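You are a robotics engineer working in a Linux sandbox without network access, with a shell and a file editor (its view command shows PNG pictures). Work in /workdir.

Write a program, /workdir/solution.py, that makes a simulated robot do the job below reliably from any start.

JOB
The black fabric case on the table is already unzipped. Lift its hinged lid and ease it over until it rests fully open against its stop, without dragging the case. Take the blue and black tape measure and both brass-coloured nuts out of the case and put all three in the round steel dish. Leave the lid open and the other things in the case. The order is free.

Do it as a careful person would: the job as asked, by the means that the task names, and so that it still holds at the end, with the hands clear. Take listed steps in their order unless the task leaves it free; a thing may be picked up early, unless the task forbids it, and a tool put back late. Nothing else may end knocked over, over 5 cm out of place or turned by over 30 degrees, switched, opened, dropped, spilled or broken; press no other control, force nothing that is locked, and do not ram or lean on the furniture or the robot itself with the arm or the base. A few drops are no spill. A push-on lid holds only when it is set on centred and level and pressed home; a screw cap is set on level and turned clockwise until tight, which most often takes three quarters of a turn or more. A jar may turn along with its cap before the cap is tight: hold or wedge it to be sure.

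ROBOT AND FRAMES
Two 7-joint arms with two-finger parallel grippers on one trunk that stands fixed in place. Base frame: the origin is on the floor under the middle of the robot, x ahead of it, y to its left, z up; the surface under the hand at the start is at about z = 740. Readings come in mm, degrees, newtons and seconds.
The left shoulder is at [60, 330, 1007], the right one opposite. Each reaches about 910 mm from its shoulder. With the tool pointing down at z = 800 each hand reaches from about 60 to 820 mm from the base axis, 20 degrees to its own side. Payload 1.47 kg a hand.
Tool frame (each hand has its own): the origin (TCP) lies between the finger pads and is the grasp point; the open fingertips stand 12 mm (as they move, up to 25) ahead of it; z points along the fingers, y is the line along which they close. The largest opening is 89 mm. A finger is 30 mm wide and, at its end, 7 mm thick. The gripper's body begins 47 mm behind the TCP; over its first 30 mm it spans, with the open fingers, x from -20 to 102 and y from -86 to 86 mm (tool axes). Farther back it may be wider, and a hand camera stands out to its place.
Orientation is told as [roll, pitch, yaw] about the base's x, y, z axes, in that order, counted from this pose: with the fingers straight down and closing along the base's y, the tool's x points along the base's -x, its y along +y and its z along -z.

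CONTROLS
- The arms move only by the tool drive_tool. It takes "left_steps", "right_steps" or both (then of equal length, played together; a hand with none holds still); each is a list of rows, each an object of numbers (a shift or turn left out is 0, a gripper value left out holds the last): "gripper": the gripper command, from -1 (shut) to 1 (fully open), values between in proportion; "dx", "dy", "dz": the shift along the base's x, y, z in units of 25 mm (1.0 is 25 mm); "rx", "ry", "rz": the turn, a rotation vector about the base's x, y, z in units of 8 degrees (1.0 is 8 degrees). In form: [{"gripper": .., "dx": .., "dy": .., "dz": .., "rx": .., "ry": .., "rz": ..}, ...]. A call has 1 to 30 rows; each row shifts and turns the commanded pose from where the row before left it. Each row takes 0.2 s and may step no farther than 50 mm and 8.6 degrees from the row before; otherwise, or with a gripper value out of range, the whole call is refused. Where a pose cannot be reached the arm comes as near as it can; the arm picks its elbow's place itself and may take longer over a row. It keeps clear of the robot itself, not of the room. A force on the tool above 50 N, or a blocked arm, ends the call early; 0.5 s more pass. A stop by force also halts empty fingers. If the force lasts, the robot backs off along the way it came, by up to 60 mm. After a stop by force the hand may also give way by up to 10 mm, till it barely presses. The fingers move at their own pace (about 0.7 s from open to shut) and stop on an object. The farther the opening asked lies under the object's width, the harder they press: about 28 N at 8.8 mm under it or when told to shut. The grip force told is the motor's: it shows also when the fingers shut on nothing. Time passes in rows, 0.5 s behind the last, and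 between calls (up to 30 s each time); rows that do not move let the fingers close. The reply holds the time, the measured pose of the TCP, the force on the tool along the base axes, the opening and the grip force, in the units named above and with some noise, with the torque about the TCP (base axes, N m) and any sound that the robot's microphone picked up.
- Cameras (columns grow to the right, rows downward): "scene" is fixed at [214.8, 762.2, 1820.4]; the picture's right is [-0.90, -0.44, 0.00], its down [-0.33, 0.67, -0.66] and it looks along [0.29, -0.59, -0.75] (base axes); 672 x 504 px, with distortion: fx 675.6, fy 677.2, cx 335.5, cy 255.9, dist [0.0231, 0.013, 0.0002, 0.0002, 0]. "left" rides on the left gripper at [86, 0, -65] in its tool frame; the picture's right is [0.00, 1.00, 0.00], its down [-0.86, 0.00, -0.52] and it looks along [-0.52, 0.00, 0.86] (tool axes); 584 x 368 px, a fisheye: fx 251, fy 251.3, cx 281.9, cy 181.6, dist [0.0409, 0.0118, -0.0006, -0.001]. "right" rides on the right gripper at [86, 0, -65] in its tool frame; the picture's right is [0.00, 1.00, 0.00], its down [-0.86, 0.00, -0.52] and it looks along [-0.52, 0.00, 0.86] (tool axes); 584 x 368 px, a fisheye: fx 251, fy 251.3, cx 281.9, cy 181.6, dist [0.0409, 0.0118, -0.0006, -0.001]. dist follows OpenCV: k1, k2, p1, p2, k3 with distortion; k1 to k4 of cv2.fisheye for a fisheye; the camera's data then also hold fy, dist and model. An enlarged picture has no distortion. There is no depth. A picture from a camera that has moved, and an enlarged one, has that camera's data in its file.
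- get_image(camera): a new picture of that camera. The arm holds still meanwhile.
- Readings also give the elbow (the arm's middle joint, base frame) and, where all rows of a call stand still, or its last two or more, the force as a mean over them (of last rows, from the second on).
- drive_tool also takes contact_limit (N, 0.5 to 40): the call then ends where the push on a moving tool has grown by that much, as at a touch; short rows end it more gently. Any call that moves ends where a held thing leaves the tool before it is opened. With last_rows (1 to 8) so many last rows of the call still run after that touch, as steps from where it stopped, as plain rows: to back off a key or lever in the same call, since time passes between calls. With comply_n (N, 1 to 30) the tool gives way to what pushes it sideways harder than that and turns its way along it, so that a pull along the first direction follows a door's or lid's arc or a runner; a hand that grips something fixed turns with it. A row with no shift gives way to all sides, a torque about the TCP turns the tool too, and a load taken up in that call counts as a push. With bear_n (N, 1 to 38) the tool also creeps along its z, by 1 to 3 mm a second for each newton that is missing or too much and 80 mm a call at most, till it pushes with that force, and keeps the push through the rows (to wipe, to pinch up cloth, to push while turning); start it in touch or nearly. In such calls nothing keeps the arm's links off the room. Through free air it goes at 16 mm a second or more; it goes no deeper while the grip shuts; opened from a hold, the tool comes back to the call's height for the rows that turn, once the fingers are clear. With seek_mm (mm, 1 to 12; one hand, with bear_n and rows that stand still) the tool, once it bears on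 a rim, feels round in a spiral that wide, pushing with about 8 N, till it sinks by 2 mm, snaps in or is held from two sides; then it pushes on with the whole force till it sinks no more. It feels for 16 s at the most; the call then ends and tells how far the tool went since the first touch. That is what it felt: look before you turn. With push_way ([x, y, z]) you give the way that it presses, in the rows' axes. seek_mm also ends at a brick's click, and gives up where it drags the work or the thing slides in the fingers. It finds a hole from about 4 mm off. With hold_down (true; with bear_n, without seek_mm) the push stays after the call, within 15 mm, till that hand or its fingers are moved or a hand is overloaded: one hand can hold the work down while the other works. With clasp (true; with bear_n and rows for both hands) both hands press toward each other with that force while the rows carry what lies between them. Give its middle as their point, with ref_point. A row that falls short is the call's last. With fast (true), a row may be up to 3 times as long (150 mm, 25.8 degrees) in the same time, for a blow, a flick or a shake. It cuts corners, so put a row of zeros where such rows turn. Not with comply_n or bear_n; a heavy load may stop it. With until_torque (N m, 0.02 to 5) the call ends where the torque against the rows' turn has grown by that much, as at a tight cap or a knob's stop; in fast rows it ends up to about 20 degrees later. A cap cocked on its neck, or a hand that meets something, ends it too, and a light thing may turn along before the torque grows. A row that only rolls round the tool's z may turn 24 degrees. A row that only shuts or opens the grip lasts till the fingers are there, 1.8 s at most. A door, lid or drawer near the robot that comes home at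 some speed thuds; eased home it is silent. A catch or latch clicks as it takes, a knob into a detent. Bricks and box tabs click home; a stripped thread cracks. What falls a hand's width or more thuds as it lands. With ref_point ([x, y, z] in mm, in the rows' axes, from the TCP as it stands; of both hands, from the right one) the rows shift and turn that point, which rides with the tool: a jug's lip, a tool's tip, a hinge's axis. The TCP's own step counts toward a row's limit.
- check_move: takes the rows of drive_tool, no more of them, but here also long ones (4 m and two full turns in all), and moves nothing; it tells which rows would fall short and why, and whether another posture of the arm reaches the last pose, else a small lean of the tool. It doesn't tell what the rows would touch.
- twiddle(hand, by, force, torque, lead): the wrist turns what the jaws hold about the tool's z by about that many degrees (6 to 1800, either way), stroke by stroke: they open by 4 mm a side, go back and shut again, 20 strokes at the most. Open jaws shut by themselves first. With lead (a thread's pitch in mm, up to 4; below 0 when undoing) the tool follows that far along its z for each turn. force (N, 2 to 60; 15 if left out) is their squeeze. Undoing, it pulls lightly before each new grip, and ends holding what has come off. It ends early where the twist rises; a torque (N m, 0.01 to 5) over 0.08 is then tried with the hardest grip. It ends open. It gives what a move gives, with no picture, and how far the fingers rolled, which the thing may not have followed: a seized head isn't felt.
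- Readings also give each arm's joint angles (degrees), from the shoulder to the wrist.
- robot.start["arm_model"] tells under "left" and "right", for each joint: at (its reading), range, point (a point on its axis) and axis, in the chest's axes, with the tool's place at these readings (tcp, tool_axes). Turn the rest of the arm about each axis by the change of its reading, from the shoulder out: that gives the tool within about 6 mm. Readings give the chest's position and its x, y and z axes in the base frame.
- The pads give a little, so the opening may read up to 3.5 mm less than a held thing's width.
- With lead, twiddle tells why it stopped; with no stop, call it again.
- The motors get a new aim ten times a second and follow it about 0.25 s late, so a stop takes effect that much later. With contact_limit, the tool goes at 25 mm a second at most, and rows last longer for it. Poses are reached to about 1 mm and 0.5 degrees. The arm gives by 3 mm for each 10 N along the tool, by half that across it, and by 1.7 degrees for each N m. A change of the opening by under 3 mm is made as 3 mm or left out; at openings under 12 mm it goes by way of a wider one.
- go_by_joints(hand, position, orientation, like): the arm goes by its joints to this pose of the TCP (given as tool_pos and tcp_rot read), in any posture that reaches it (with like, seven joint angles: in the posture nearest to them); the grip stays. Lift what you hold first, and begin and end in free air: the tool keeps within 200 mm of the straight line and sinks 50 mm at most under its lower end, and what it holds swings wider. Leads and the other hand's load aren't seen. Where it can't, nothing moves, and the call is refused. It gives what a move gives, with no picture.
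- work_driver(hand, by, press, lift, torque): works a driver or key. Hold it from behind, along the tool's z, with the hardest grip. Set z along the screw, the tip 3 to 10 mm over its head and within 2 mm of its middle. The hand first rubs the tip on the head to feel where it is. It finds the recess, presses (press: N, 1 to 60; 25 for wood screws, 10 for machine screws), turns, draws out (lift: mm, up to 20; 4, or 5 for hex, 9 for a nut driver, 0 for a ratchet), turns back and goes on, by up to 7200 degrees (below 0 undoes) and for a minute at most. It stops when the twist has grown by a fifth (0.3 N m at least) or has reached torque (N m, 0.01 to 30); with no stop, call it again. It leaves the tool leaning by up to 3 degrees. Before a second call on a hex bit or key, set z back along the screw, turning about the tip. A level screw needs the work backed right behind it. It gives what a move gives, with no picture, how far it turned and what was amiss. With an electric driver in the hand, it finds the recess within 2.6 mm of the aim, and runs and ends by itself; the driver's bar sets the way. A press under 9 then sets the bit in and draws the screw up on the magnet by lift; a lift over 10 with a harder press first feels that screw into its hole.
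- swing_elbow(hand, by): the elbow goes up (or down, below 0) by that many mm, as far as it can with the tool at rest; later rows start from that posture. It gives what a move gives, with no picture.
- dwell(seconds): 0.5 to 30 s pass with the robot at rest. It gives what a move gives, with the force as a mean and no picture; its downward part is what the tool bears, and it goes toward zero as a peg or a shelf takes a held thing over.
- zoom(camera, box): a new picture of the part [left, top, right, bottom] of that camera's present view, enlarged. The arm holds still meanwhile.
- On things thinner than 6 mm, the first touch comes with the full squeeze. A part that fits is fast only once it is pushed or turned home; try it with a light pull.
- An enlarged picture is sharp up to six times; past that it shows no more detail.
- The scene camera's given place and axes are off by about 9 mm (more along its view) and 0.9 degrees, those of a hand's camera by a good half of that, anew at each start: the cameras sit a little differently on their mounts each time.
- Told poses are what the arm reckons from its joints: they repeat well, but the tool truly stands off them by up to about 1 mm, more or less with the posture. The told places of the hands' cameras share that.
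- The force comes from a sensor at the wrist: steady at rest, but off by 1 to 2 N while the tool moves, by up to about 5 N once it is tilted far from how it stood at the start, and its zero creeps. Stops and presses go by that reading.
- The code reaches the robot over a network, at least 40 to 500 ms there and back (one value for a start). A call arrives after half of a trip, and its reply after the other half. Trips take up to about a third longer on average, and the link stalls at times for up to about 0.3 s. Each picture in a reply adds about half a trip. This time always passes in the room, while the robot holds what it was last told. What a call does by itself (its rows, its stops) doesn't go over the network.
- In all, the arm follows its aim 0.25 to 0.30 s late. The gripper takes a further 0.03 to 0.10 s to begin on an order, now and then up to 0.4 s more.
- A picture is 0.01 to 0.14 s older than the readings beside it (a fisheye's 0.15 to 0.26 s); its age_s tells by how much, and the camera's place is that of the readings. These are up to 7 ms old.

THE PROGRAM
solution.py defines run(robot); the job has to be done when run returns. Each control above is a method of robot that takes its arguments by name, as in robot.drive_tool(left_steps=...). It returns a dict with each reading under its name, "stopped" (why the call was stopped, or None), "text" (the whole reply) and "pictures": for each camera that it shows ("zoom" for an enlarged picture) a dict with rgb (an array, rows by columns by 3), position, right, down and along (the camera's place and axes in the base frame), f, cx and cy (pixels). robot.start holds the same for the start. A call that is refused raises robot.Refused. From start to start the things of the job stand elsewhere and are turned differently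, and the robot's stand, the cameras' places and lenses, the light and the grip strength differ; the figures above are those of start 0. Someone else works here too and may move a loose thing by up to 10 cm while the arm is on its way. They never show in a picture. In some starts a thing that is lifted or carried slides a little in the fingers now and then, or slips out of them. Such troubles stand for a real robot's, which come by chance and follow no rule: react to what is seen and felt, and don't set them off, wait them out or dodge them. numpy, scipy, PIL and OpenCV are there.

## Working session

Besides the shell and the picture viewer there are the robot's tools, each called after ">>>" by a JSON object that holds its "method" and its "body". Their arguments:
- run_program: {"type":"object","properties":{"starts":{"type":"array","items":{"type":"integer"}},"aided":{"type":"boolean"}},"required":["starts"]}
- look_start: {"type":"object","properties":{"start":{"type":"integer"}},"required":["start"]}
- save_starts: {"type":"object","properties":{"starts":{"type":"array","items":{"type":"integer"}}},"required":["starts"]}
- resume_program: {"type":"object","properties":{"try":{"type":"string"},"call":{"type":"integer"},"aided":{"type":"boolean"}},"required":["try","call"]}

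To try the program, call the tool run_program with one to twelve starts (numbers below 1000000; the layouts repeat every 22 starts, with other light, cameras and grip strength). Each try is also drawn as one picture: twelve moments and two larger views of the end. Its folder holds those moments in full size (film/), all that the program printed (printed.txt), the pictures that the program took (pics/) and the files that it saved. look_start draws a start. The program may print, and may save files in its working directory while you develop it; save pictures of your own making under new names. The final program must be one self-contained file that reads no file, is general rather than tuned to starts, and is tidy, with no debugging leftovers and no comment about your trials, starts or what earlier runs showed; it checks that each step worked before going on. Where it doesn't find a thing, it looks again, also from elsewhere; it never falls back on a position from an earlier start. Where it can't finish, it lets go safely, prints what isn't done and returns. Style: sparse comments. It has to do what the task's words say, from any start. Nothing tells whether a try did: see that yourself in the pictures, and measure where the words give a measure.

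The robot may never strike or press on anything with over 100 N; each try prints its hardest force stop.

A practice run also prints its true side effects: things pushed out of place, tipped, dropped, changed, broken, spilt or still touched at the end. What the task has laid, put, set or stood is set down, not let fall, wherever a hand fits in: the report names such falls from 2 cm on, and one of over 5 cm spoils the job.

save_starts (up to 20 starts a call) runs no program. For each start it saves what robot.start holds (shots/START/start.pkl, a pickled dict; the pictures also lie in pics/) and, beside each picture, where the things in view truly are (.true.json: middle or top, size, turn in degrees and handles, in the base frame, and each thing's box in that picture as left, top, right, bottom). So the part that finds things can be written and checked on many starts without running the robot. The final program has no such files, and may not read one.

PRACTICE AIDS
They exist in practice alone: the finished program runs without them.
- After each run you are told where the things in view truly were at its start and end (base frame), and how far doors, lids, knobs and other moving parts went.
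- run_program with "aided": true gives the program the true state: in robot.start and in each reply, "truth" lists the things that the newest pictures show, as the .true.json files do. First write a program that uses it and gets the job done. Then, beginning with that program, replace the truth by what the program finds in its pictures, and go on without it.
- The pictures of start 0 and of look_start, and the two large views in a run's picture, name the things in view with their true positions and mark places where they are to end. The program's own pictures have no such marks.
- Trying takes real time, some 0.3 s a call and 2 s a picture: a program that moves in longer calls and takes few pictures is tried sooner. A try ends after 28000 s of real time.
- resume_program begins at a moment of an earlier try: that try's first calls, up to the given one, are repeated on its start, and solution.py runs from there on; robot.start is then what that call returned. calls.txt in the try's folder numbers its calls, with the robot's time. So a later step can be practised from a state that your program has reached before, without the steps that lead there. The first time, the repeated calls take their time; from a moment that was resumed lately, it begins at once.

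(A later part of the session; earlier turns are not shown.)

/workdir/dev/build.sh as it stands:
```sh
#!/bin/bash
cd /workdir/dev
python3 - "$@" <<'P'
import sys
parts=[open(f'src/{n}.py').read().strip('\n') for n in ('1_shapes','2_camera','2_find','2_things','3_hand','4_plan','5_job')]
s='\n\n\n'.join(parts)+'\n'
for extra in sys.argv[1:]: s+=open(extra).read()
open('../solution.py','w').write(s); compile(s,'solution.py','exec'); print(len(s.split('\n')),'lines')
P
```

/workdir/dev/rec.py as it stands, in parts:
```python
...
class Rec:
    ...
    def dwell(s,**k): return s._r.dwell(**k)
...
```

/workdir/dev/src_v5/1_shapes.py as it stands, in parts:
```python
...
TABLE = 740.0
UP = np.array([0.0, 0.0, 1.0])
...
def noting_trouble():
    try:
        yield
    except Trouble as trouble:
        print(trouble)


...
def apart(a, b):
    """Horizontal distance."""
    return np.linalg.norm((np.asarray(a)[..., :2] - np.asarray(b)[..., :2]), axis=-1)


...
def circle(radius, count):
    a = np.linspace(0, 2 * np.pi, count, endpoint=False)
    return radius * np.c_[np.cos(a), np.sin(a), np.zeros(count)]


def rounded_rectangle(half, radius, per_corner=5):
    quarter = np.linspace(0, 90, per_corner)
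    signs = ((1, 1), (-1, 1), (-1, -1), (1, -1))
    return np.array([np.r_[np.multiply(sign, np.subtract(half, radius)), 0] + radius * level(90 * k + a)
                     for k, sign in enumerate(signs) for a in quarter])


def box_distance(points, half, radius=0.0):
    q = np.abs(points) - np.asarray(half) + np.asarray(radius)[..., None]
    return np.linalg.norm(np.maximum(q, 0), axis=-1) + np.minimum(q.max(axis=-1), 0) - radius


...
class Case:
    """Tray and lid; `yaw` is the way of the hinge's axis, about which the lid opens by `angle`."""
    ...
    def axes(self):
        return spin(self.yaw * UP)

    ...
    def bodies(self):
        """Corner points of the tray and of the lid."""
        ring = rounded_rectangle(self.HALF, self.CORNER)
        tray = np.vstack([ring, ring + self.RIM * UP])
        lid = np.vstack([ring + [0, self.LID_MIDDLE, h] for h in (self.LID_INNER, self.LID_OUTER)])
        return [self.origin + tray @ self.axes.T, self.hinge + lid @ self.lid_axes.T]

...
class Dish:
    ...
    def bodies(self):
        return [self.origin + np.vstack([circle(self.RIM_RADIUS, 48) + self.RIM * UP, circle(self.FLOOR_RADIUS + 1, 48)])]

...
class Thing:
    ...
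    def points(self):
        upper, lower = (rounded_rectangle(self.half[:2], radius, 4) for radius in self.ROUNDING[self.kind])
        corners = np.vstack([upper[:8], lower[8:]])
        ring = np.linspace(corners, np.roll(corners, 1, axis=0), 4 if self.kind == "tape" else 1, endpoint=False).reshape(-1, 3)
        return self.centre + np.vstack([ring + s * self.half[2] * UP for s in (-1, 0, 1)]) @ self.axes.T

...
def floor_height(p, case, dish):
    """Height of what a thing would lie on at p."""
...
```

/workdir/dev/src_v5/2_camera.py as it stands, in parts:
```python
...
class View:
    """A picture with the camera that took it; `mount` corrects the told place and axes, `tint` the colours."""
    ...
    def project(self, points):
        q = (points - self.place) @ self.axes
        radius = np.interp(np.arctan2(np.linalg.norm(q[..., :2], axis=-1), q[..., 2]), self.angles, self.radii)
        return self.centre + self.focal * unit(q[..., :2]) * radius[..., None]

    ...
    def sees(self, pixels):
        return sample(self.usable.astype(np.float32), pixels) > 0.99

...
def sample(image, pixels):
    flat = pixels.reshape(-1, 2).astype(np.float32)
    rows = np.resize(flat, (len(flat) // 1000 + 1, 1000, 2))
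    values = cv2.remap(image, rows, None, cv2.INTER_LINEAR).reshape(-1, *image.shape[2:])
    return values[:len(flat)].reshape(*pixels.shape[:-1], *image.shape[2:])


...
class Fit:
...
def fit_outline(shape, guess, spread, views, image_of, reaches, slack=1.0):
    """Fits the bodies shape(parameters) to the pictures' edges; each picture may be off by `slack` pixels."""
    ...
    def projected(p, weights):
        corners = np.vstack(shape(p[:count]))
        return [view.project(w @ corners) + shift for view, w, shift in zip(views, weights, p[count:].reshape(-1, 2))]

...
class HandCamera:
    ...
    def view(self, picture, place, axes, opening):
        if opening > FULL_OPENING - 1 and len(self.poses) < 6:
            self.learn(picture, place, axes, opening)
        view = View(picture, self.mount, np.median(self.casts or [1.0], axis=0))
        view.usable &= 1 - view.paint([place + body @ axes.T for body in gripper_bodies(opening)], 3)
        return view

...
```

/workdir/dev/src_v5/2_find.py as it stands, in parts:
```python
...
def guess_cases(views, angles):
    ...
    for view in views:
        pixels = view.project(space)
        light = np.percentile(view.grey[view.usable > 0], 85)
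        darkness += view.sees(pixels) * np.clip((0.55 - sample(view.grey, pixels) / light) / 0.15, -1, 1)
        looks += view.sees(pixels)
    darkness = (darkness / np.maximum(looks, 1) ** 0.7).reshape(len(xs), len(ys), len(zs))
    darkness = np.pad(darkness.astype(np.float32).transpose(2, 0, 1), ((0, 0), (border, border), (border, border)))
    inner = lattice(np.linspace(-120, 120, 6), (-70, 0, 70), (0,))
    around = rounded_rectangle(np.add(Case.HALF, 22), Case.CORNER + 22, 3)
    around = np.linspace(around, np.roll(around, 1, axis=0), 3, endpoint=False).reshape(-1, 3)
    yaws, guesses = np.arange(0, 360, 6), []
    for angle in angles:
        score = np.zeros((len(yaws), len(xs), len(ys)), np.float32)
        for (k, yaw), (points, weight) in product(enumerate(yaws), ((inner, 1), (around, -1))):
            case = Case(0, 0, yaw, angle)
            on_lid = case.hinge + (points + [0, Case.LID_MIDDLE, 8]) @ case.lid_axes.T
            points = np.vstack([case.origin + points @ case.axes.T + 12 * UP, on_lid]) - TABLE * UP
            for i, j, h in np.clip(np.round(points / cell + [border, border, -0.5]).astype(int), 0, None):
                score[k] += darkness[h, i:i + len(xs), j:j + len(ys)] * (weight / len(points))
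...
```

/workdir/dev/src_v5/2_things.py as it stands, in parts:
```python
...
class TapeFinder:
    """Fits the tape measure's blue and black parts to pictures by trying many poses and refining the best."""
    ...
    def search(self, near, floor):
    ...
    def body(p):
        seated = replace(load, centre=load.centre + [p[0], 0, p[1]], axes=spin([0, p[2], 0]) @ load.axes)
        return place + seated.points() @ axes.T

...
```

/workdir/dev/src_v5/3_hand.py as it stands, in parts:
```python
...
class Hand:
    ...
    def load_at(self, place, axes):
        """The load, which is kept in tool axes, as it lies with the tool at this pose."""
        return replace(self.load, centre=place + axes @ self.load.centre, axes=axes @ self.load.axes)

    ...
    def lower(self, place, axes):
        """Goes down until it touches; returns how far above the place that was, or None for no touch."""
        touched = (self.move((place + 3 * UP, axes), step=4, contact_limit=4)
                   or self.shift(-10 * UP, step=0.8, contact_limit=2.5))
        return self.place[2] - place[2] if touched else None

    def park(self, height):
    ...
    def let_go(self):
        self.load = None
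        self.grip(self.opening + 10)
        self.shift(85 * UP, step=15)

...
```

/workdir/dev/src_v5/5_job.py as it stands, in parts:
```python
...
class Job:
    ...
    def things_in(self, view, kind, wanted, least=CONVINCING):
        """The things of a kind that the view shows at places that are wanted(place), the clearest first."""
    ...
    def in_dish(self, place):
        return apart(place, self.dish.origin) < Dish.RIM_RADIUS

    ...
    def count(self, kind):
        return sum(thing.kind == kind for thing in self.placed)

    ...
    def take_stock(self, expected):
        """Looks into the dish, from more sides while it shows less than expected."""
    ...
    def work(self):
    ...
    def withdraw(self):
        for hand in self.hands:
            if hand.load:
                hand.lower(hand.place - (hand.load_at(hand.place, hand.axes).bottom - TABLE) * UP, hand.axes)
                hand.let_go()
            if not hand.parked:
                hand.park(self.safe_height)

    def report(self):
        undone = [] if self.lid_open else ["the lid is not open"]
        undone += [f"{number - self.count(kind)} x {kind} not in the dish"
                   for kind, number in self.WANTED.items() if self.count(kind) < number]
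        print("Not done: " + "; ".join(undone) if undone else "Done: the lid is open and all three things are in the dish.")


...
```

```bash
cd /workdir/dev; cat src/5_job.py
```

```text
# ---------------------------------------------------------------- the job

class Job:
    WANTED = {"tape": 1, "nut": 2}
    WIDTHS = {"tape": (27, 80), "nut": (8, 23)}
    HEAVIEST = {"tape": 4.0, "nut": 1.2}
    CONVINCING = 0.6
    ABOVE, AROUND = [(0, 0)], [(28, side) for side in (90, 270, 180, 0)]

    def __init__(self, robot):
        self.robot = robot
        self.hands = [Hand(robot, side) for side in ("left", "right")]
        self.hand = None
        self.case = self.dish = None
        self.lid_open = False
        self.placed = []
        self.tries = []
        self.efforts = dict.fromkeys(self.WANTED, 0)
        self.slides = 0
        self.last_seen = WORK_AREA

    # ------------------------------------------------------------ going and looking

    @property
    def safe_height(self):
        return TABLE + (140 if self.lid_open else 260)

    def go(self, hand, place, axes, opening=FULL_OPENING):
        for other in self.hands:
            if other is not hand and not other.parked:
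                other.park(self.safe_height)
        self.hand = hand
        hand.travel(place, axes, self.safe_height, opening=None if hand.load else opening)

    def looks(self, target, distance, ways=ABOVE + AROUND, hands=None):
        """Yields a view of the target for each of the ways (slant, side) that a hand reaches."""
        hands = [hand for hand in self.hands if hand.load] or hands
        hands = hands or sorted(self.hands, key=lambda hand: apart(hand.shoulder, target) + 250 * hand.parked)
        distance, lowest = (distance, TABLE + 100) if self.lid_open else (max(distance, 380), TABLE + 215)
        for slant, side in ways:
            for hand in hands:
                pose = view_pose(hand, target, distance, slant, hand.outward(target) + side, lowest)
                if not pose:
                    continue
                try:
                    self.go(hand, *pose)
                except Trouble as trouble:
                    print(trouble)
                    continue
                yield hand.look()
                hands = [hand]
                break

    def look_at(self, target, distance, hands=None):
        for view in self.looks(target, distance, hands=hands):
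            return view
        raise Trouble("no hand can look there")

    def hands_for(self, place):
        """The hands in the order of their fitness to carry something from there to the dish."""
        return sorted(self.hands, key=lambda hand: apart([place, self.dish.origin], hand.shoulder).max())

    def scene(self):
        picture = self.robot.get_image(camera="scene")["pictures"]["scene"]
        return View(picture, tint=View(picture).cast())

    def table_looks(self, near):
        """Yields views that together cover the table within reach, the nearest first."""
        for target in sorted(lattice((400, 700), (-450, -150, 150, 450), (TABLE,)), key=lambda p: apart(p, near)):
            yield from self.looks(target, 380, self.ABOVE)

    def first_views(self):
        pictures = self.robot.start["pictures"]
        return [View(pictures["scene"])] + [hand.camera.view(pictures[hand.side], hand.place, hand.axes, hand.opening)
                                            for hand in self.hands]

    # ------------------------------------------------------------ the case and the dish

    def find_case(self, views):
        elsewhere = self.table_looks(WORK_AREA)
        for _ in range(4):
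            rough = search_case(views)
            for close in islice(self.looks(rough.origin, 400), 3):
                views = views + [close]
                fit = track_case(close, search_case(views))
                if fit.support > self.CONVINCING:
                    self.case = fit.found
                    return
            views = [self.scene(), *islice(elsewhere, 2)]
        raise Trouble("the case was not found")

    def case_stands_still(self, view):
        """Corrects the case's place by the view; false if it is not about where it was."""
        fit = track_case(view, self.case)
        if fit.support < self.CONVINCING:
            return False
        before, self.case = self.case, replace(fit.found, angle=Case.STOP) if self.lid_open else fit.found
        return apart(before.origin, self.case.origin) < 10

    def check_lid(self):
        view = self.look_at(self.case.hinge, 380, self.hands_for(self.case.origin))
        fit = track_case(view, self.case, range(20, 171, 30))
        if fit.support > self.CONVINCING:
            self.case = fit.found
        else:
            self.lid_open = False
            self.find_case([view, self.scene()])
        self.lid_open = self.case.angle > Case.STOP - 6

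    def track_dish(self, view, radius=130):
        """Corrects the places of the dish and of what lies in it; false if the view does not show it."""
        for dish, score in search_dish(view, self.dish.origin, radius):
            fit = fit_dish(view, dish)
            if score > 0.45 and fit.support > 0.5:
                self.placed = [replace(t, centre=t.centre + fit.found.origin - self.dish.origin) for t in self.placed]
                self.dish = fit.found
                return True
        return False

    def find_dish(self, views):
        elsewhere = self.table_looks(WORK_AREA)
        while views:
            guesses = [guess for view in views for guess in search_dish(view, WORK_AREA, 650) if guess[1] > 0.35]
            for self.dish, _ in sorted(guesses, key=lambda guess: -guess[1])[:3]:
                if any(self.track_dish(view, 70) for view in islice(self.looks(self.dish.origin, 380), 2)):
                    return
            views = list(islice(elsewhere, 2))
        raise Trouble("the dish was not found")

    # ------------------------------------------------------------ the lid

    def open_lid(self):
        for _ in range(4):
            with noting_trouble():
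                self.swing_lid()
            self.check_lid()
            if self.lid_open:
                return
        raise Trouble("the lid did not open")

    def swing_lid(self):
        hand = plan_lid(self.hands, self.case, self.dish)[0]
        self.case_stands_still(self.look_at(self.case.origin, 400, [hand]))
        hand, end, tilt = plan_lid([hand], self.case, self.dish)
        self.go(hand, *lid_path(self.case, end, tilt)[0][0])
        if not self.case_stands_still(hand.look()):
            raise Trouble("the case is not where it was")
        entry, _ = lid_path(self.case, end, tilt)
        hand.travel(*entry[0][:2], self.safe_height)
        if hand.follow(entry, contact_limit=6) or not self.case_stands_still(hand.look()):
            hand.move(entry[0][:2], step=8)
            raise Trouble("the fingers did not get around the lid")
        self.guide_lid(hand, lid_path(self.case, end, tilt)[1])

    def tip_lid_back(self):
        """The fingers draw outwards as they lift, or they would push the light case along."""
        hand, end, tilt = plan_lid(self.hands, replace(self.case, angle=Case.AJAR), self.dish)
        self.case_stands_still(self.look_at(self.case.hinge, 380, [hand]))
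        entry, arc = lid_path(replace(self.case, angle=Case.AJAR), end, tilt, hold=190)
        self.go(hand, *arc[-1])
        self.lid_open = False
        self.guide_lid(hand, (entry + arc)[::-1])
        self.check_lid()

    def guide_lid(self, hand, poses):
        if hand.follow(poses, contact_limit=8):
            along = self.case.axes[:, 0]
            hand.shift(45 * unit(np.cross(along, np.cross(hand.place - self.case.hinge, along))), step=3)
        hand.shift(110 * UP)
        hand.park(self.safe_height)

    # ------------------------------------------------------------ finding the things

    def things_in(self, view, kind, wanted, least=CONVINCING):
        """The things of a kind that the view shows at places that are wanted(place), the clearest first."""
        if kind == "nut":
            nuts = sorted(nuts_in(view, self.case, self.dish), key=lambda seen: not seen[1])
            return [nut for nut, _ in nuts if wanted(nut.centre)]
        fits = (TapeFinder([view]).search(place, floor_height(place, self.case, self.dish))
                for place in blue_places(view, self.case, self.dish) if wanted(place))
        return [tape for tape, match in islice(fits, 3) if match > least]

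    def in_dish(self, place):
        return apart(place, self.dish.origin) < Dish.RIM_RADIUS

    def sheltered(self, place):
        """Whether the lid keeps the fingers from a place."""
        if self.case.outside(place) < 0:
            return not self.lid_open
        return place[2] < TABLE + 12 and bool(self.case.lid_surface(place, 14))

    def count(self, kind):
        return sum(thing.kind == kind for thing in self.placed)

    def missing(self):
        return [kind for kind, number in self.WANTED.items() if self.count(kind) < number]

    def take_stock(self, expected):
        """Looks into the dish, from more sides while it shows less than expected."""
        self.placed = []
        for view in self.looks(self.dish.origin, 270):
            if not self.track_dish(view):
                self.find_dish([view, self.scene()])
                view = self.look_at(self.dish.origin, 270)
            for kind, number in expected.items():
                for thing in self.things_in(view, kind, self.in_dish) if self.count(kind) < number else ():
                    known = any(t.kind == kind and apart(t.centre, thing.centre) < 18 for t in self.placed)
                    if self.count(kind) < number and self.dish.holds(thing) and not known:
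                        self.placed.append(thing)
            if len(self.placed) == sum(expected.values()):
                return

    def next_thing(self):
        """A thing to move, with a close view of it: first the tape measure, which is in the way, unless it keeps failing."""
        view = self.look_at(self.case.origin, 270, self.hands_for(self.case.origin))
        if not self.case_stands_still(view):
            self.check_lid()
            view = self.look_at(self.case.origin, 270)
        for kind in sorted(self.WANTED, key=lambda kind: self.efforts[kind] // (5 * self.WANTED[kind])):
            self.efforts[kind] += kind in self.missing()
            things = self.things_in(view, kind, lambda p: self.case.outside(p) < 0 and self.lid_open)
            if things:
                return min(things, key=lambda thing: len(self.failed_grasps(thing)) // 2), view
            if kind in self.missing():
                found = self.find_elsewhere(kind)
                if found:
                    return found
                self.efforts[kind] += 5 * self.WANTED[kind]
        return None

    def from_two_sides(self, thing, view):
        """The thing as the view and a slanted one show it, which tells its height too; None if they do not agree."""
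        for other in islice(self.looks(at_height(thing.centre, TABLE), 270, self.AROUND[1:]), 2):
            if thing.kind == "nut":
                seen = triangulate(thing, view, self.things_in(other, "nut", lambda p: True), other)
            else:
                seen, match = TapeFinder([view, other]).search(thing.centre, floor_height(thing.centre, self.case, self.dish))
                seen = seen if match > self.CONVINCING else None
            if seen:
                return seen
        return None

    def find_elsewhere(self, kind):
        """A thing of this kind anywhere outside the dish, with a close view of it."""
        refuted = []

        def worth_a_look(place):
            return (not self.in_dish(place) and all(apart(place, other) > 30 for other in refuted)
                    and min(apart(place, hand.shoulder) for hand in self.hands) < 850)

        for far in chain([self.scene()], self.table_looks(self.last_seen), self.looks(self.case.origin, 270)):
            if kind == "nut":
                places = [nut.centre for nut in self.things_in(far, kind, worth_a_look)]
            else:
                places = blue_places(far, self.case, self.dish)
            for place in filter(worth_a_look, sorted(places, key=lambda p: apart(p, self.last_seen))):
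                for close in islice(self.looks(at_height(place, TABLE), 260), 2):
                    for thing in self.things_in(close, kind, lambda p: apart(p, place) < 70 and not self.in_dish(p), 0.4):
                        confirmed = thing if kind == "nut" else self.from_two_sides(thing, close)
                        if confirmed and not self.sheltered(confirmed.centre):
                            return confirmed, close
                refuted.append(place)
        return None

    # ------------------------------------------------------------ moving the things

    def recognise(self, view, thing, within):
        """The thing as the view shows it, if it has stayed in its place."""
        if thing.kind == "tape":
            seen = [tape for tape, match in [TapeFinder([view]).track(thing)] if match > self.CONVINCING]
        else:
            seen = [nut for nut, _ in nuts_in(view, self.case, self.dish)]
        seen = min(seen, key=lambda other: apart(other.centre, thing.centre), default=None)
        if not seen or apart(seen.centre, thing.centre) > within:
            raise Trouble(f"the {thing.kind} is not where it was")
        return seen

    def aim(self, thing, grasp, within):
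        """Looks again and moves the grasp along with the thing's corrected place."""
        view = grasp.hand.look()
        if grasp.blind or thing.kind == "nut" and self.case.hides(thing, view.place):
            return thing
        seen = self.recognise(view, thing, within)
        turn = spin(wrap(azimuth(seen.axes[:, 2]) - azimuth(thing.axes[:, 2])) * UP * thing.on_edge)
        centre = at_height(seen.centre, thing.centre[2])
        grasp.place, grasp.axes = centre + turn @ (grasp.place - thing.centre), turn @ grasp.axes
        return replace(seen, centre=centre)

    def approach(self, thing, grasp):
        """Brings the fingers close over the thing; returns it as it was last seen."""
        self.go(grasp.hand, grasp.place + HOVER * UP, grasp.axes, grasp.opening)
        thing = self.aim(thing, grasp, 14)
        if grasp.hand.move((grasp.place + (25 if thing.kind == "nut" else 50) * UP, grasp.axes), step=12):
            raise Trouble("the fingers met something")
        return self.aim(thing, grasp, 7)

    def get_around(self, thing, grasp):
        hand = grasp.hand
        if thing.kind == "nut":
            touch = hand.lower(grasp.place, grasp.axes)
            if touch is None:
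                hand.move((grasp.place, grasp.axes), step=2)
            elif touch < 5:
                hand.shift(max(2.5, grasp.rise - touch) * UP, step=2)
            else:
                raise Trouble("the fingers did not get down beside the nut")
            return
        if hand.move((grasp.place, grasp.axes), step=4, contact_limit=4):
            if hand.place[2] > grasp.place[2] + 8:
                raise Trouble("the fingers did not get down beside the tape")
            hand.shift(4 * UP, step=2)
        if not grasp.blind:
            self.recognise(hand.look(), thing, 9)

    def lift(self, thing, grasp, tare):
        """Shuts the fingers and lifts a little; lets go again if the width or the weight is not the thing's."""
        hand, (least, most) = grasp.hand, self.WIDTHS[thing.kind]
        hand.grip(0)
        if least < hand.opening < most:
            hand.take(thing)
            hand.shift(15 * UP, step=5)
            hand.rest()
            if tare - hand.force[2] < self.HEAVIEST[thing.kind]:
                return
            hand.move(hand.taken_at, step=3)
            hand.load = None
        hand.grip(grasp.opening)
        raise Trouble(f"the fingers did not close on the {thing.kind} alone")

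    @contextmanager
    def backing_off(self, grasp):
        """Takes the fingers back up after a failure."""
        try:
            yield
        except Trouble:
            grasp.hand.rise_to(grasp.place[2] + HOVER)
            raise

    def pick_up(self, thing, grasp):
        with self.backing_off(grasp):
            thing = self.approach(thing, grasp)
            tare = grasp.hand.force[2]
            self.get_around(thing, grasp)
            self.lift(thing, grasp, tare)

    def slide_free(self, nut, obstacles, clutter):
        """Slides a nut under the shut fingertips to where there is room to grasp it."""
        hands = self.hands_for(nut.centre)
        shift = plan_slide(nut, obstacles, clutter, hands[0].shoulder)
        press = first_of(plan_press(hand, nut, obstacles, shift) for hand in hands)
        if not press:
            raise Trouble("no hand reaches the nut")
        with self.backing_off(press):
            self.approach(nut, press)
            press.hand.grip(0)
            touch = press.hand.lower(press.place, press.axes)
            if touch is None or touch > 11:
                raise Trouble("the fingertips missed the nut")
            press.hand.shift(shift, step=3, bear_n=3, push_way=(-UP).tolist())
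            press.hand.shift(40 * UP, step=12)

    def carry(self, hand, place, axes):
        """Brings the load over the place, and crosses the rim higher if the tape measure has sagged on the way."""
        for number, stop in enumerate(plan_carry(hand, place, axes, self.dish, self.placed)):
            if number == 1 and hand.load.kind == "tape":
                hand.look()
            height = stop[2] + hand.sag if number or self.lid_open else self.safe_height
            hand.travel(stop + hand.sag * UP, axes, height, step=20)

    def set_down(self, hand):
        for attempt in range(5):
            more_to_come = len(self.placed) + 1 < sum(self.WANTED.values())
            place, axes = plan_set_down(hand, self.dish, self.placed, more_to_come, margin=7 + 5 * attempt)
            self.carry(hand, place, axes)
            fit, height = fit_dish(hand.look(), self.dish), hand.place[2]
            if fit.support > 0.37 - 0.07 * attempt and apart(fit.found.origin, self.dish.origin) < 9:
                place = place + fit.found.origin - self.dish.origin
                hand.move((at_height(place, height), axes), step=5)
                touch = hand.lower(place, axes)
                if touch is not None and touch < hand.load.half[2] + hand.sag + 2.5 + 3 * attempt:
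                    hand.let_go()
                    return
                hand.move((at_height(place, height), axes), step=12)
            self.take_stock({kind: self.count(kind) for kind in self.WANTED})
        raise Trouble(f"the {hand.load.kind} found no room in the dish")

    def put_back(self, hand):
        place, axes = hand.taken_at
        hand.travel(place + 45 * UP, axes, self.safe_height + 20, step=22)
        hand.lower(place, axes)
        hand.let_go()

    def move_to_dish(self, thing, grasp):
        try:
            self.pick_up(thing, grasp)
            try:
                self.set_down(grasp.hand)
            finally:
                if grasp.hand.load:
                    self.put_back(grasp.hand)
        except Slip as slip:
            print(slip)
            self.last_seen = grasp.hand.place
            self.robot.dwell(seconds=3)
            if apart(self.last_seen, self.dish.origin) > 2 * Dish.RIM_RADIUS:
                return
        self.take_stock({kind: min(self.count(kind) + (kind == thing.kind), number) for kind, number in self.WANTED.items()})

    def failed_grasps(self, thing):
        """The planned grasps, or None, of all tries that have left the thing where it is."""
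        return [grasp for old, grasp in self.tries if old.kind == thing.kind and apart(old.centre, thing.centre) < 20]

    def work_on(self, thing, view):
        """Moves the thing to the dish, or, if it is a nut that is hemmed in, onto free floor."""
        self.last_seen, failed = thing.centre, self.failed_grasps(thing)
        if len(failed) > (thing.kind == "nut"):
            thing = self.from_two_sides(thing, view) or thing
        others = [other for kind in self.WANTED for other in self.things_in(
            view, kind, lambda p: 15 + 30 * (kind == thing.kind == "tape") < apart(p, thing.centre) < 200)]
        obstacles = [self.case, self.dish] + others
        clutter = clutter_around(view, thing, self.case, obstacles)
        grasp = first_of(plan_grasp(hand, thing, obstacles, clutter, failed) for hand in self.hands_for(thing.centre))
        self.tries.append((thing, grasp))
        if thing.kind == "nut" and (not grasp or len(failed) > 2) and self.slides < 4:
            self.slides += 1
            self.slide_free(thing, obstacles, clutter)
        elif grasp:
            self.slides = 0
            self.move_to_dish(thing, replace(grasp, blind=len(failed) % 3 > (thing.kind == "nut")))
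        else:
            raise Trouble(f"no hand can grasp the {thing.kind}")

    def fill_dish(self):
        for _ in range(16):
            found = self.next_thing()
            if not found:
                return
            with noting_trouble():
                self.work_on(*found)

    def search_under_lid(self):
        self.last_seen = self.case.hinge
        self.tip_lid_back()
        self.fill_dish()

    # ------------------------------------------------------------ the whole

    def work(self):
        views = self.first_views()
        self.find_dish(views)
        self.find_case(views)
        self.lid_open = self.case.angle > Case.STOP - 6
        for last_round in (False, True):
            if not self.lid_open:
                self.open_lid()
            self.fill_dish()
            self.check_lid()
            self.take_stock(self.WANTED)
            if self.lid_open and not self.missing():
                return
            if self.lid_open and self.missing() == ["nut"] and not last_round:
                with noting_trouble():
                    self.search_under_lid()

    def withdraw(self):
        for hand in self.hands:
            if hand.load:
                hand.lower(hand.place - (hand.load_at(hand.place, hand.axes).bottom - TABLE) * UP, hand.axes)
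                hand.let_go()
            if not hand.parked:
                hand.park(self.safe_height)

    def report(self):
        undone = [] if self.lid_open else ["the lid is not open"]
        undone += [f"{number - self.count(kind)} x {kind} not in the dish"
                   for kind, number in self.WANTED.items() if self.count(kind) < number]
        print("Not done: " + "; ".join(undone) if undone else "Done: the lid is open and all three things are in the dish.")


def run(robot):
    job = Job(robot)
    for stage in (job.work, job.withdraw):
        with noting_trouble():
            stage()
    job.report()
```

```bash
cd /workdir; for d in runs/029*; do echo == $d; cat $d/printed.txt | cut -c1-160; done; cat dev/rec.py; ls runs/029_start95
```

```text
== runs/029_start100
the nut is not where it was
Done: the lid is open and all three things are in the dish.
== runs/029_start101
the nut is not where it was
Done: the lid is open and all three things are in the dish.
== runs/029_start102
the nut is not where it was
Done: the lid is open and all three things are in the dish.
== runs/029_start103
the nut is not where it was
the nut slipped out of the fingers
Done: the lid is open and all three things are in the dish.
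== runs/029_start104
Done: the lid is open and all three things are in the dish.
== runs/029_start95
the tape slipped out of the fingers
Done: the lid is open and all three things are in the dish.
== runs/029_start96
the nut slipped out of the fingers
the nut is not where it was
Done: the lid is open and all three things are in the dish.
== runs/029_start97
the nut is not where it was
Done: the lid is open and all three things are in the dish.
== runs/029_start98
Done: the lid is open and all three things are in the dish.
== runs/029_start99
the nut slipped out of the fingers
the nut is not where it was
Done: the lid is open and all three things are in the dish.


import pickle, sys, traceback, time
class Rec:
    def __init__(s, robot):
        s._r=robot; s.start=robot.start; s.Refused=robot.Refused; s.last={}; s.n=0; s.known=[]; s.log=open('log.txt','w',buffering=1)
        s.last={'left':robot.start,'right':robot.start}
        pickle.dump(robot.start,open('start.pkl','wb'))
    def tag(s):
        names=[f.name for f in traceback.extract_stack() if hasattr(Job,f.name) and f.name not in('work','looks','go','fill_dish','move_to_dish','work_on','backing_off','__init__')]
        return '-'.join(names[-2:])
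    def note(s,r,h):
        s.last[h]=r
        print(f"[{s.tag()}] t{r['t']} {h} {r[h+'_tool_pos']} {r[h+'_tcp_rot']} F{r[h+'_contact_force']} w{r[h+'_gripper_width']} q{[r[h+'_joint angles'][i] for i in (3,5,6)]}", *[l.replace('the force on the tool changed by as much as was asked; the commanded pose now lies on the row\'s line, as far along as the tool got','TOUCH') for l in r['text'].split('\n') if not l.startswith(('t:','left','right','chest'))],file=s.log)
        return r
    def drive_tool(s,**k):
        h='left' if 'left_steps' in k else 'right'; r=s._r.drive_tool(**k)
        if k[h+'_steps']==[{}] and not r['stopped']: s.last[h]=r; return r
        return s.note(r,h)
    def go_by_joints(s,**k): return s.note(s._r.go_by_joints(**k),k['hand'])
    def dwell(s,**k): return s._r.dwell(**k)
    def get_image(s,camera):
        r=s._r.get_image(camera=camera); truth=r.get('truth') or []; s.n+=1; tag=s.tag()
        print('  PIC',s.n,camera,tag,file=s.log)
        for t in truth:
            if t['name'] in ('axle nut','tape measure','parts dish','zip case','kit hex key','spoke key','magnet disc'):
                key=(t['name'],*t['centre'])
                if not any(k[0]==key[0] and np.linalg.norm(np.subtract(k[1:],key[1:]))<2.5 for k in s.known):
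                    s.known.append(key); print('    TRUTH',t['name'],t['centre'],t['yaw'],t['tilt'],t['foot_top_z'],file=s.log)
        state=s.last.get(camera,s.start)
        pickle.dump(dict(pic=r['pictures'][camera],cam=camera,tag=tag,truth=truth,state={k:v for k,v in state.items() if k not in('pictures','truth')}),open(f'p{s.n:02d}_{tag}.pkl','wb'))
        return r
def _brief(v):
    if isinstance(v,Thing): return f"{v.kind}{v.centre.round(1).tolist()}"+(f" n{azimuth(v.axes[:,2]):.0f} z{v.axes[2].round(2).tolist()}" if v.kind=='tape' else '')
    if isinstance(v,Grasp): return f"Grasp({v.place.round(1).tolist()} swing{np.round(swing_and_heading(v.axes)[0]).tolist()} head{swing_and_heading(v.axes)[1]:.0f} o{v.opening} c{v.cost:.1f} r{v.rise})"
    if isinstance(v,Fit): return f"Fit({np.round(astuple(v.found),1).tolist()} s{v.support:.2f})"
    if isinstance(v,(Case,Dish)): return str(np.round(astuple(v),1).tolist())
    if isinstance(v,(list,tuple)): return '['+', '.join(map(_brief,v))+']'
    if isinstance(v,np.ndarray): return str(v.round(1).tolist()) if v.size<4 else '..'
    if isinstance(v,(float,np.floating)): return f'{v:.2f}'
    return str(v) if isinstance(v,(bool,int,str,type(None),np.bool_)) else type(v).__name__
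_run=run
def run(robot):
    rec=Rec(robot); g=globals(); _print=print
    def traced(f,name,extra=None):
        def w(*a,**k):
            t=time.process_time(); r=f(*a,**k); _print('    ',name,_brief(r),_brief(extra(a[0])) if extra else '',f'{time.process_time()-t:.1f}s',file=rec.log); return r
        return w
    for n in ('search_case','track_case','search_dish','fit_dish','plan_grasp','plan_slide','plan_press','plan_set_down','plan_carry','nuts_in','sag_of'): g[n]=traced(g[n],n)
    TapeFinder.refine=traced(TapeFinder.refine,'tape'); Hand.lower=traced(Hand.lower,'lower')
    Job.take_stock=traced(Job.take_stock,'stock',lambda j:j.placed)
    def both(*a,**k):
        _print(*a,**k)
        if not k: _print('SAY',*a,file=rec.log)
    g['print']=both
    _run(rec)
calls.txt
film
film.png
log.txt
p01_find_dish.pkl
p02_find_case.pkl
p03_swing_lid-look_at.pkl
p04_open_lid-swing_lid.pkl
p05_open_lid-swing_lid.pkl
p06_check_lid-look_at.pkl
p07_next_thing-look_at.pkl
p08_approach-aim.pkl
p09_approach-aim.pkl
p10_pick_up-get_around.pkl
p11_next_thing-look_at.pkl
p12_from_two_sides.pkl
p13_approach-aim.pkl
p14_approach-aim.pkl
p15_set_down-carry.pkl
p16_set_down.pkl
p17_take_stock.pkl
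p18_next_thing-look_at.pkl
p19_approach-aim.pkl
p20_approach-aim.pkl
p21_set_down.pkl
p22_take_stock.pkl
p23_next_thing-look_at.pkl
p24_approach-aim.pkl
p25_approach-aim.pkl
p26_set_down.pkl
p27_take_stock.pkl
p28_next_thing-look_at.pkl
p29_check_lid-look_at.pkl
p30_take_stock.pkl
pics
printed.txt
solution.py
start.pkl
```

```bash
cd /workdir/dev; cat tl.sh lg.sh; python3 -m pyflakes --version; awk 'length>120' src/*.py | wc -l; awk 'length>130' src/*.py | wc -l; which flake8 pylint black ruff
```

```text
#!/bin/bash
grep "TRUTH \(axle\|tape\|parts\|zip\)\|SAY\|^.slide_free\] \|plan_slide\|plan_press\|plan_grasp\|plan_set\|lower\|PIC" ../runs/$1/log.txt | grep -v TOUCH | sed 's/  */ /g; s/ [0-9.]*s$//; s/ q\[.*//; s/\] \[[^]]*\] F/] F/' | cut -c1-100 | awk -v a="$2" -v b="$3" '/^ PIC /{n=$2; pic=$0; next} n>=a && n<=b {if(pic!="")print pic; pic=""; print}'
#!/bin/bash
# lg.sh run from to
grep -v "TRUTH \(kit\|spoke\|magnet\|zip\)" /workdir/runs/$1/log.txt | sed 's/  */ /g; s/ [0-9.]*s$//; s/; the commanded pose.*//; s/\(search_dish \[\[[^]]*\], [0-9.]*\]\).*/\1/' | cut -c1-170 | awk -v a="$2" -v b="$3" '/^ PIC /{n=$2} n>=a && n<=b'
18
1
python3.13: No module named pyflakes
which: no flake8 in (/usr/local/sbin:/usr/local/bin:/usr/sbin:/usr/bin:/sbin:/bin)
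which: no pylint in (/usr/local/sbin:/usr/local/bin:/usr/sbin:/usr/bin:/sbin:/bin)
which: no black in (/usr/local/sbin:/usr/local/bin:/usr/sbin:/usr/bin:/sbin:/bin)
which: no ruff in (/usr/local/sbin:/usr/local/bin:/usr/sbin:/usr/bin:/sbin:/bin)
```

```bash
cd /workdir; for s in 96 97 99 100 101 102 103; do echo == $s; grep -n "TRUTH axle\|SAY\|plan_grasp" runs/029_start$s/log.txt | sed 's/  */ /g' | cut -c1-90 | grep -B2 -A0 "not where" ; done
```

```text
== 96
155: plan_grasp Grasp([753.4, 173.9, 769.6] swing[-3.0, -3.0, 0.0] head-43 o44 c3.3 r0.0) 
161: TRUTH axle nut [771.0, 91.0, 748.0] -78.0 0 [743.0, 754.0]
164:SAY the nut is not where it was
== 97
132: plan_grasp Grasp([755.9, 175.1, 769.6] swing[-1.0, -4.0, 0.0] head-13 o44 c3.8 r0.0) 
138: TRUTH axle nut [739.0, 116.0, 748.0] -93.0 0 [743.0, 754.0]
141:SAY the nut is not where it was
== 99
113: plan_grasp Grasp([710.3, 104.0, 768.5] swing[0.0, -0.0, 0.0] head11 o44 c1.5 r0.0) 0.
119: TRUTH axle nut [670.0, 158.0, 748.0] -83.0 0 [743.0, 754.0]
122:SAY the nut is not where it was
== 100
90: plan_grasp Grasp([760.6, 99.4, 771.4] swing[-7.0, -10.0, 0.0] head-33 o44 c5.8 r0.0) 0
96: TRUTH axle nut [701.0, 174.0, 748.0] -66.0 0 [743.0, 754.0]
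99:SAY the nut is not where it was
== 101
89: plan_grasp Grasp([764.7, 101.9, 771.4] swing[-4.0, -11.0, 0.0] head-18 o44 c5.8 r0.0) 
95: TRUTH axle nut [718.0, 146.0, 748.0] -71.0 0 [743.0, 754.0]
98:SAY the nut is not where it was
== 102
90: plan_grasp Grasp([760.9, 98.5, 771.4] swing[-7.0, -10.0, 0.0] head-33 o44 c7.6 r0.0) 0
96: TRUTH axle nut [707.0, 130.0, 748.0] -72.0 0 [743.0, 754.0]
99:SAY the nut is not where it was
== 103
91: plan_grasp Grasp([709.8, 101.6, 768.5] swing[0.0, -0.0, 0.0] head-19 o44 c1.2 r0.0) 0.
97: TRUTH axle nut [667.0, 179.0, 748.0] -77.0 0 [743.0, 754.0]
100:SAY the nut is not where it was
```

```bash
cd /workdir/dev; ./build.sh; python3 - <<'P'
import ast,re,collections
src=open('../solution.py').read(); tree=ast.parse(src)
names=collections.Counter(re.findall(r'[A-Za-z_]\w*',src))
for node in ast.walk(tree):
    if isinstance(node,(ast.FunctionDef,ast.ClassDef)) and names[node.name]<2: print('unused def',node.name)
    if isinstance(node,(ast.Import,ast.ImportFrom)):
        for a in node.names:
            if names[a.asname or a.name]<2: print('unused import',a.name)
    if isinstance(node,ast.Name) and isinstance(node.ctx,ast.Store) and names[node.id]<2: print('unused var',node.id,node.lineno)
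    if isinstance(node,ast.Attribute) and isinstance(node.ctx,ast.Store) and names[node.attr]<2: print('unused attr',node.attr)
for fn in ast.walk(tree):
    if isinstance(fn,ast.FunctionDef):
        loads={n.id for n in ast.walk(fn) if isinstance(n,ast.Name) and isinstance(n.ctx,ast.Load)}
        for a in fn.args.args:
            if a.arg not in loads and a.arg!='self': print('unused arg',fn.name,a.arg)
        for n in ast.walk(fn):
            if isinstance(n,ast.Name) and isinstance(n.ctx,ast.Store) and n.id not in loads and n.id!='_': print('unused local',fn.name,n.id)
for i,l in enumerate(src.split('\n'),1):
    if len(l)>120: print(i,len(l),l)
P
```

```text
1695 lines
186 122         return [self.origin + np.vstack([circle(self.RIM_RADIUS, 48) + self.RIM * UP, circle(self.FLOOR_RADIUS + 1, 48)])]
194 125         inwards = np.interp(z, [self.FLOOR, self.RIM], [self.FLOOR_RADIUS, self.RIM_RADIUS - 3]) - apart(points, self.origin)
200 121     """A nut or the tape measure; `axes` are the tape's front, its top and its label's normal, or end in a nut's bore."""
223 128         ring = np.linspace(corners, np.roll(corners, 1, axis=0), 4 if self.kind == "tape" else 1, endpoint=False).reshape(-1, 3)
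466 133         slopes = np.array([((np.vstack(projected(parameters + nudge, weights)) - np.vstack(pixels)) * np.vstack(normals)).sum(axis=1)
471 124             step = np.linalg.solve(trusted @ slopes + np.eye(len(guess)), trusted @ offsets + (guess - parameters) / spread)
494 126         self.poses.append(np.array([picture["position"] - place, picture["right"], picture["down"], picture["along"]]) @ axes)
581 122     fit = fit_outline(lambda p: Dish(*p).bodies(), astuple(dish), (10, 10), [view], View.warmth, (8, 5, 3, 2), slack=0.01)
635 126                 found.append((nut, bool(wide > 18.5 and narrow > 12 and view.sees(view.project(nut.points())).mean() > 0.85)))
693 121             blue, black, seen = np.moveaxis(sample(cv2.GaussianBlur(colours, (0, 0), blur), view.project(places)), -1, 0)
743 125     fits = [fit_outline(lambda p: [body(p)], (0, slide, 0), (4, 8, 5), [view], lambda v: v.grey, (14, 9, 6, 4, 3), slack=2.0)
858 121             step = np.r_[(next_place - place) / 25, Rotation.from_matrix(next_axes @ axes.T).as_rotvec(degrees=True) / 8]
986 121         opening = max(np.interp(angle, [case.angle, case.angle + 12], [58, 28]), thickness + 15 + 42 * abs(np.sin(skew)))
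1423 125         """A thing to move, with a close view of it: first the tape measure, which is in the way, unless it keeps failing."""
1446 126                 seen, match = TapeFinder([view, other]).search(thing.centre, floor_height(thing.centre, self.case, self.dish))
1467 122                     for thing in self.things_in(close, kind, lambda p: apart(p, place) < 70 and not self.in_dish(p), 0.4):
1616 125         self.take_stock({kind: min(self.count(kind) + (kind == thing.kind), number) for kind, number in self.WANTED.items()})
1686 124         print("Not done: " + "; ".join(undone) if undone else "Done: the lid is open and all three things are in the dish.")
```

```bash
cd /workdir/dev; cat ed.py; cat > /tmp/tidy.py <<'P'
import sys; sys.path.insert(0,'/workdir/dev')
def sub(f,a,b):
    p=f'/workdir/dev/src/{f}.py'; s=open(p).read(); assert s.count(a)==1,(f,a,s.count(a)); open(p,'w').write(s.replace(a,b))
sub('1_shapes','''        return [self.origin + np.vstack([circle(self.RIM_RADIUS, 48) + self.RIM * UP, circle(self.FLOOR_RADIUS + 1, 48)])]
''','''        rim, foot = circle(self.RIM_RADIUS, 48) + self.RIM * UP, circle(self.FLOOR_RADIUS + 1, 48)
        return [self.origin + np.vstack([rim, foot])]
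''')
sub('1_shapes','''        inwards = np.interp(z, [self.FLOOR, self.RIM], [self.FLOOR_RADIUS, self.RIM_RADIUS - 3]) - apart(points, self.origin)
''','''        radius = np.interp(z, [self.FLOOR, self.RIM], [self.FLOOR_RADIUS, self.RIM_RADIUS - 3])
        inwards = radius - apart(points, self.origin)
''')
sub('1_shapes','''    """A nut or the tape measure; `axes` are the tape's front, its top and its label's normal, or end in a nut's bore."""
''','''    """A nut or the tape measure; `axes` are its front, its top, and the normal of its label or along its bore."""
''')
sub('1_shapes','''        ring = np.linspace(corners, np.roll(corners, 1, axis=0), 4 if self.kind == "tape" else 1, endpoint=False).reshape(-1, 3)
''','''        ring = subdivided(corners, 4 if self.kind == "tape" else 1)
''')
sub('1_shapes','''def box_distance(''','''def subdivided(polygon, parts):
    return np.linspace(polygon, np.roll(polygon, 1, axis=0), parts, endpoint=False).reshape(-1, 3)


def box_distance(''')
sub('2_find','''    around = rounded_rectangle(np.add(Case.HALF, 22), Case.CORNER + 22, 3)
    around = np.linspace(around, np.roll(around, 1, axis=0), 3, endpoint=False).reshape(-1, 3)
''','''    around = subdivided(rounded_rectangle(np.add(Case.HALF, 22), Case.CORNER + 22, 3), 3)
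''')
sub('2_camera','''        slopes = np.array([((np.vstack(projected(parameters + nudge, weights)) - np.vstack(pixels)) * np.vstack(normals)).sum(axis=1)
                           for nudge in np.diag(spread / 100)]).T * 100
''','''        nudged = np.array([np.vstack(projected(parameters + nudge, weights)) for nudge in np.diag(spread / 100)])
        slopes = ((nudged - np.vstack(pixels)) * np.vstack(normals)).sum(axis=2).T * 100
''')
sub('2_camera','''            step = np.linalg.solve(trusted @ slopes + np.eye(len(guess)), trusted @ offsets + (guess - parameters) / spread)
''','''            pull = trusted @ offsets + (guess - parameters) / spread
            step = np.linalg.solve(trusted @ slopes + np.eye(len(guess)), pull)
''')
sub('2_camera','''        self.poses.append(np.array([picture["position"] - place, picture["right"], picture["down"], picture["along"]]) @ axes)
''','''        told = np.array([picture["position"] - place, picture["right"], picture["down"], picture["along"]])
        self.poses.append(told @ axes)
''')
sub('2_find','''    fit = fit_outline(lambda p: Dish(*p).bodies(), astuple(dish), (10, 10), [view], View.warmth, (8, 5, 3, 2), slack=0.01)
''','''    fit = fit_outline(lambda p: Dish(*p).bodies(), astuple(dish), (10, 10), [view], View.warmth,
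                      (8, 5, 3, 2), slack=0.01)
''')
sub('2_things','''                found.append((nut, bool(wide > 18.5 and narrow > 12 and view.sees(view.project(nut.points())).mean() > 0.85)))
''','''                in_sight = view.sees(view.project(nut.points())).mean()
                found.append((nut, bool(wide > 18.5 and narrow > 12 and in_sight > 0.85)))
''')
sub('2_things','''            blue, black, seen = np.moveaxis(sample(cv2.GaussianBlur(colours, (0, 0), blur), view.project(places)), -1, 0)
''','''            blurred = cv2.GaussianBlur(colours, (0, 0), blur)
            blue, black, seen = np.moveaxis(sample(blurred, view.project(places)), -1, 0)
''')
sub('2_things','''    fits = [fit_outline(lambda p: [body(p)], (0, slide, 0), (4, 8, 5), [view], lambda v: v.grey, (14, 9, 6, 4, 3), slack=2.0)
            for slide in (0, 12, 24)]
''','''    fits = [fit_outline(lambda p: [body(p)], (0, slide, 0), (4, 8, 5), [view], lambda v: v.grey,
                        (14, 9, 6, 4, 3), slack=2.0) for slide in (0, 12, 24)]
''')
sub('3_hand','''            step = np.r_[(next_place - place) / 25, Rotation.from_matrix(next_axes @ axes.T).as_rotvec(degrees=True) / 8]
''','''            turn = Rotation.from_matrix(next_axes @ axes.T).as_rotvec(degrees=True)
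            step = np.r_[(next_place - place) / 25, turn / 8]
''')
sub('4_plan','''        opening = max(np.interp(angle, [case.angle, case.angle + 12], [58, 28]), thickness + 15 + 42 * abs(np.sin(skew)))
''','''        narrowing = np.interp(angle, [case.angle, case.angle + 12], [58, 28])
        opening = max(narrowing, thickness + 15 + 42 * abs(np.sin(skew)))
''')
sub('5_job','''        """A thing to move, with a close view of it: first the tape measure, which is in the way, unless it keeps failing."""
''','''        """A thing to move, with a close view of it; the tape measure is in the way and goes first unless it fails."""
''')
sub('5_job','''                seen, match = TapeFinder([view, other]).search(thing.centre, floor_height(thing.centre, self.case, self.dish))
''','''                floor = floor_height(thing.centre, self.case, self.dish)
                seen, match = TapeFinder([view, other]).search(thing.centre, floor)
''')
sub('5_job','''                    for thing in self.things_in(close, kind, lambda p: apart(p, place) < 70 and not self.in_dish(p), 0.4):
''','''                    things = self.things_in(close, kind, lambda p: apart(p, place) < 70 and not self.in_dish(p), 0.4)
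                    for thing in things:
''')
sub('5_job','''        self.take_stock({kind: min(self.count(kind) + (kind == thing.kind), number) for kind, number in self.WANTED.items()})
''','''        self.take_stock({kind: min(self.count(kind) + (kind == thing.kind), number)
                         for kind, number in self.WANTED.items()})
''')
sub('5_job','''        print("Not done: " + "; ".join(undone) if undone else "Done: the lid is open and all three things are in the dish.")
''','''        if undone:
            print("Not done: " + "; ".join(undone))
        else:
            print("Done: the lid is open and all three things are in the dish.")
''')
sub('5_job','''            if hand.load:
                hand.lower(hand.place - (hand.load_at(hand.place, hand.axes).bottom - TABLE) * UP, hand.axes)
                hand.let_go()
            if not hand.parked:
                hand.park(self.safe_height)
''','''            if hand.load:
                with noting_trouble():
                    hand.lower(hand.place - (hand.load_at(hand.place, hand.axes).bottom - TABLE) * UP, hand.axes)
                    hand.let_go()
            if not hand.parked:
                with noting_trouble():
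                    hand.park(self.safe_height)
''')
sub('5_job','''    for stage in (job.work, job.withdraw):
        with noting_trouble():
            stage()
    job.report()''','''    with noting_trouble():
        job.work()
    job.withdraw()
    job.report()''')
sub('5_job','''            self.robot.dwell(seconds=3)
''','''            self.robot.dwell(seconds=3)  # a dropped nut may roll for a while
''')
P
python3 /tmp/tidy.py; grep -n "self\.hand\b" src/5_job.py
```

```text
def sub(f,a,b,n=1):
    f='/workdir/dev/src/'+f+'.py' if '/' not in f else f
    s=open(f).read(); assert s.count(a)>=1,(f,a); open(f,'w').write(s.replace(a,b) if n==0 else s.replace(a,b,n))
def between(f,a,b,new):
    f=f if '/' in f else '/workdir/dev/src/'+f+'.py'; s=open(f).read(); i=s.index(a); j=s.index(b,i+1) if b else len(s); open(f,'w').write(s[:i]+new+s[j:])
13:        self.hand = None
32:        self.hand = hand
```

```bash
cd /workdir/dev; sed -i '/^        self\.hand = None$/d; /^        self\.hand = hand$/d' src/5_job.py; grep -n "\.hand\b" rec.py fault*.py resume*.py | head; ./build.sh; python3 - <<'P'
import ast,re,collections
src=open('../solution.py').read(); tree=ast.parse(src)
loads={n.attr for n in ast.walk(tree) if isinstance(n,ast.Attribute) and isinstance(n.ctx,ast.Load)}|{n.id for n in ast.walk(tree) if isinstance(n,ast.Name) and isinstance(n.ctx,ast.Load)}
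for node in ast.walk(tree):
    if isinstance(node,(ast.FunctionDef,ast.ClassDef)) and node.name not in loads and not node.name.startswith('__'): print('unused def',node.name)
    if isinstance(node,ast.Attribute) and isinstance(node.ctx,ast.Store) and node.attr not in loads: print('unused attr',node.attr)
    if isinstance(node,ast.Name) and isinstance(node.ctx,ast.Store) and node.id not in loads and node.id!='_': print('unused name',node.id)
for i,l in enumerate(src.split('\n'),1):
    if len(l)>120: print(i,len(l),l)
    if '#' in l: print(i,l)
print(re.findall(r'open\(|pickle|truth|import os|sleep',src))
P
cat t_start.py | head -40
```

```text
1713 lines
38 # ---------------------------------------------------------------- geometry
113 # ---------------------------------------------------------------- the things
251 # ---------------------------------------------------------------- the gripper, in tool axes
300 # ---------------------------------------------------------------- pictures
516 # ---------------------------------------------------------------- finding the case and the dish
610 # ---------------------------------------------------------------- finding the nuts and the tape measure
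791 # ---------------------------------------------------------------- moving a hand
969 # ---------------------------------------------------------------- planning
1222 # ---------------------------------------------------------------- the job
1242     # ------------------------------------------------------------ going and looking
1296     # ------------------------------------------------------------ the case and the dish
1349     # ------------------------------------------------------------ the lid
1391     # ------------------------------------------------------------ finding the things
1486     # ------------------------------------------------------------ moving the things
1625             self.robot.dwell(seconds=3)  # a dropped nut may roll for a while
1668     # ------------------------------------------------------------ the whole
[]
from lib import *
import time
np.set_printoptions(suppress=True)
def err(f,c):
    e=np.subtract(astuple(f),astuple(c)); e[2]=wrap(e[2]); return e.round(1)
for n in range(int(sys.argv[1]),int(sys.argv[2])):
    st,T=shot(n); V,cams=start_views(st); c=true_case(T); d=true_dish(T); t=time.time()
    G=guess_cases(list(V.values()),(15,50,90,165)); t1=time.time()-t
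    F=sorted([fit_case([V['left'],V['right']],g,(25,25,10,15),(16,12,8,5,3,2)) for g in G],key=lambda f:-f[1])
    print(n,err(G[0],c),'|',*[f'{err(f,c)} {s:.2f}' for f,s in F[:3]],f't{t1:.1f} {time.time()-t:.1f}',flush=True)
```

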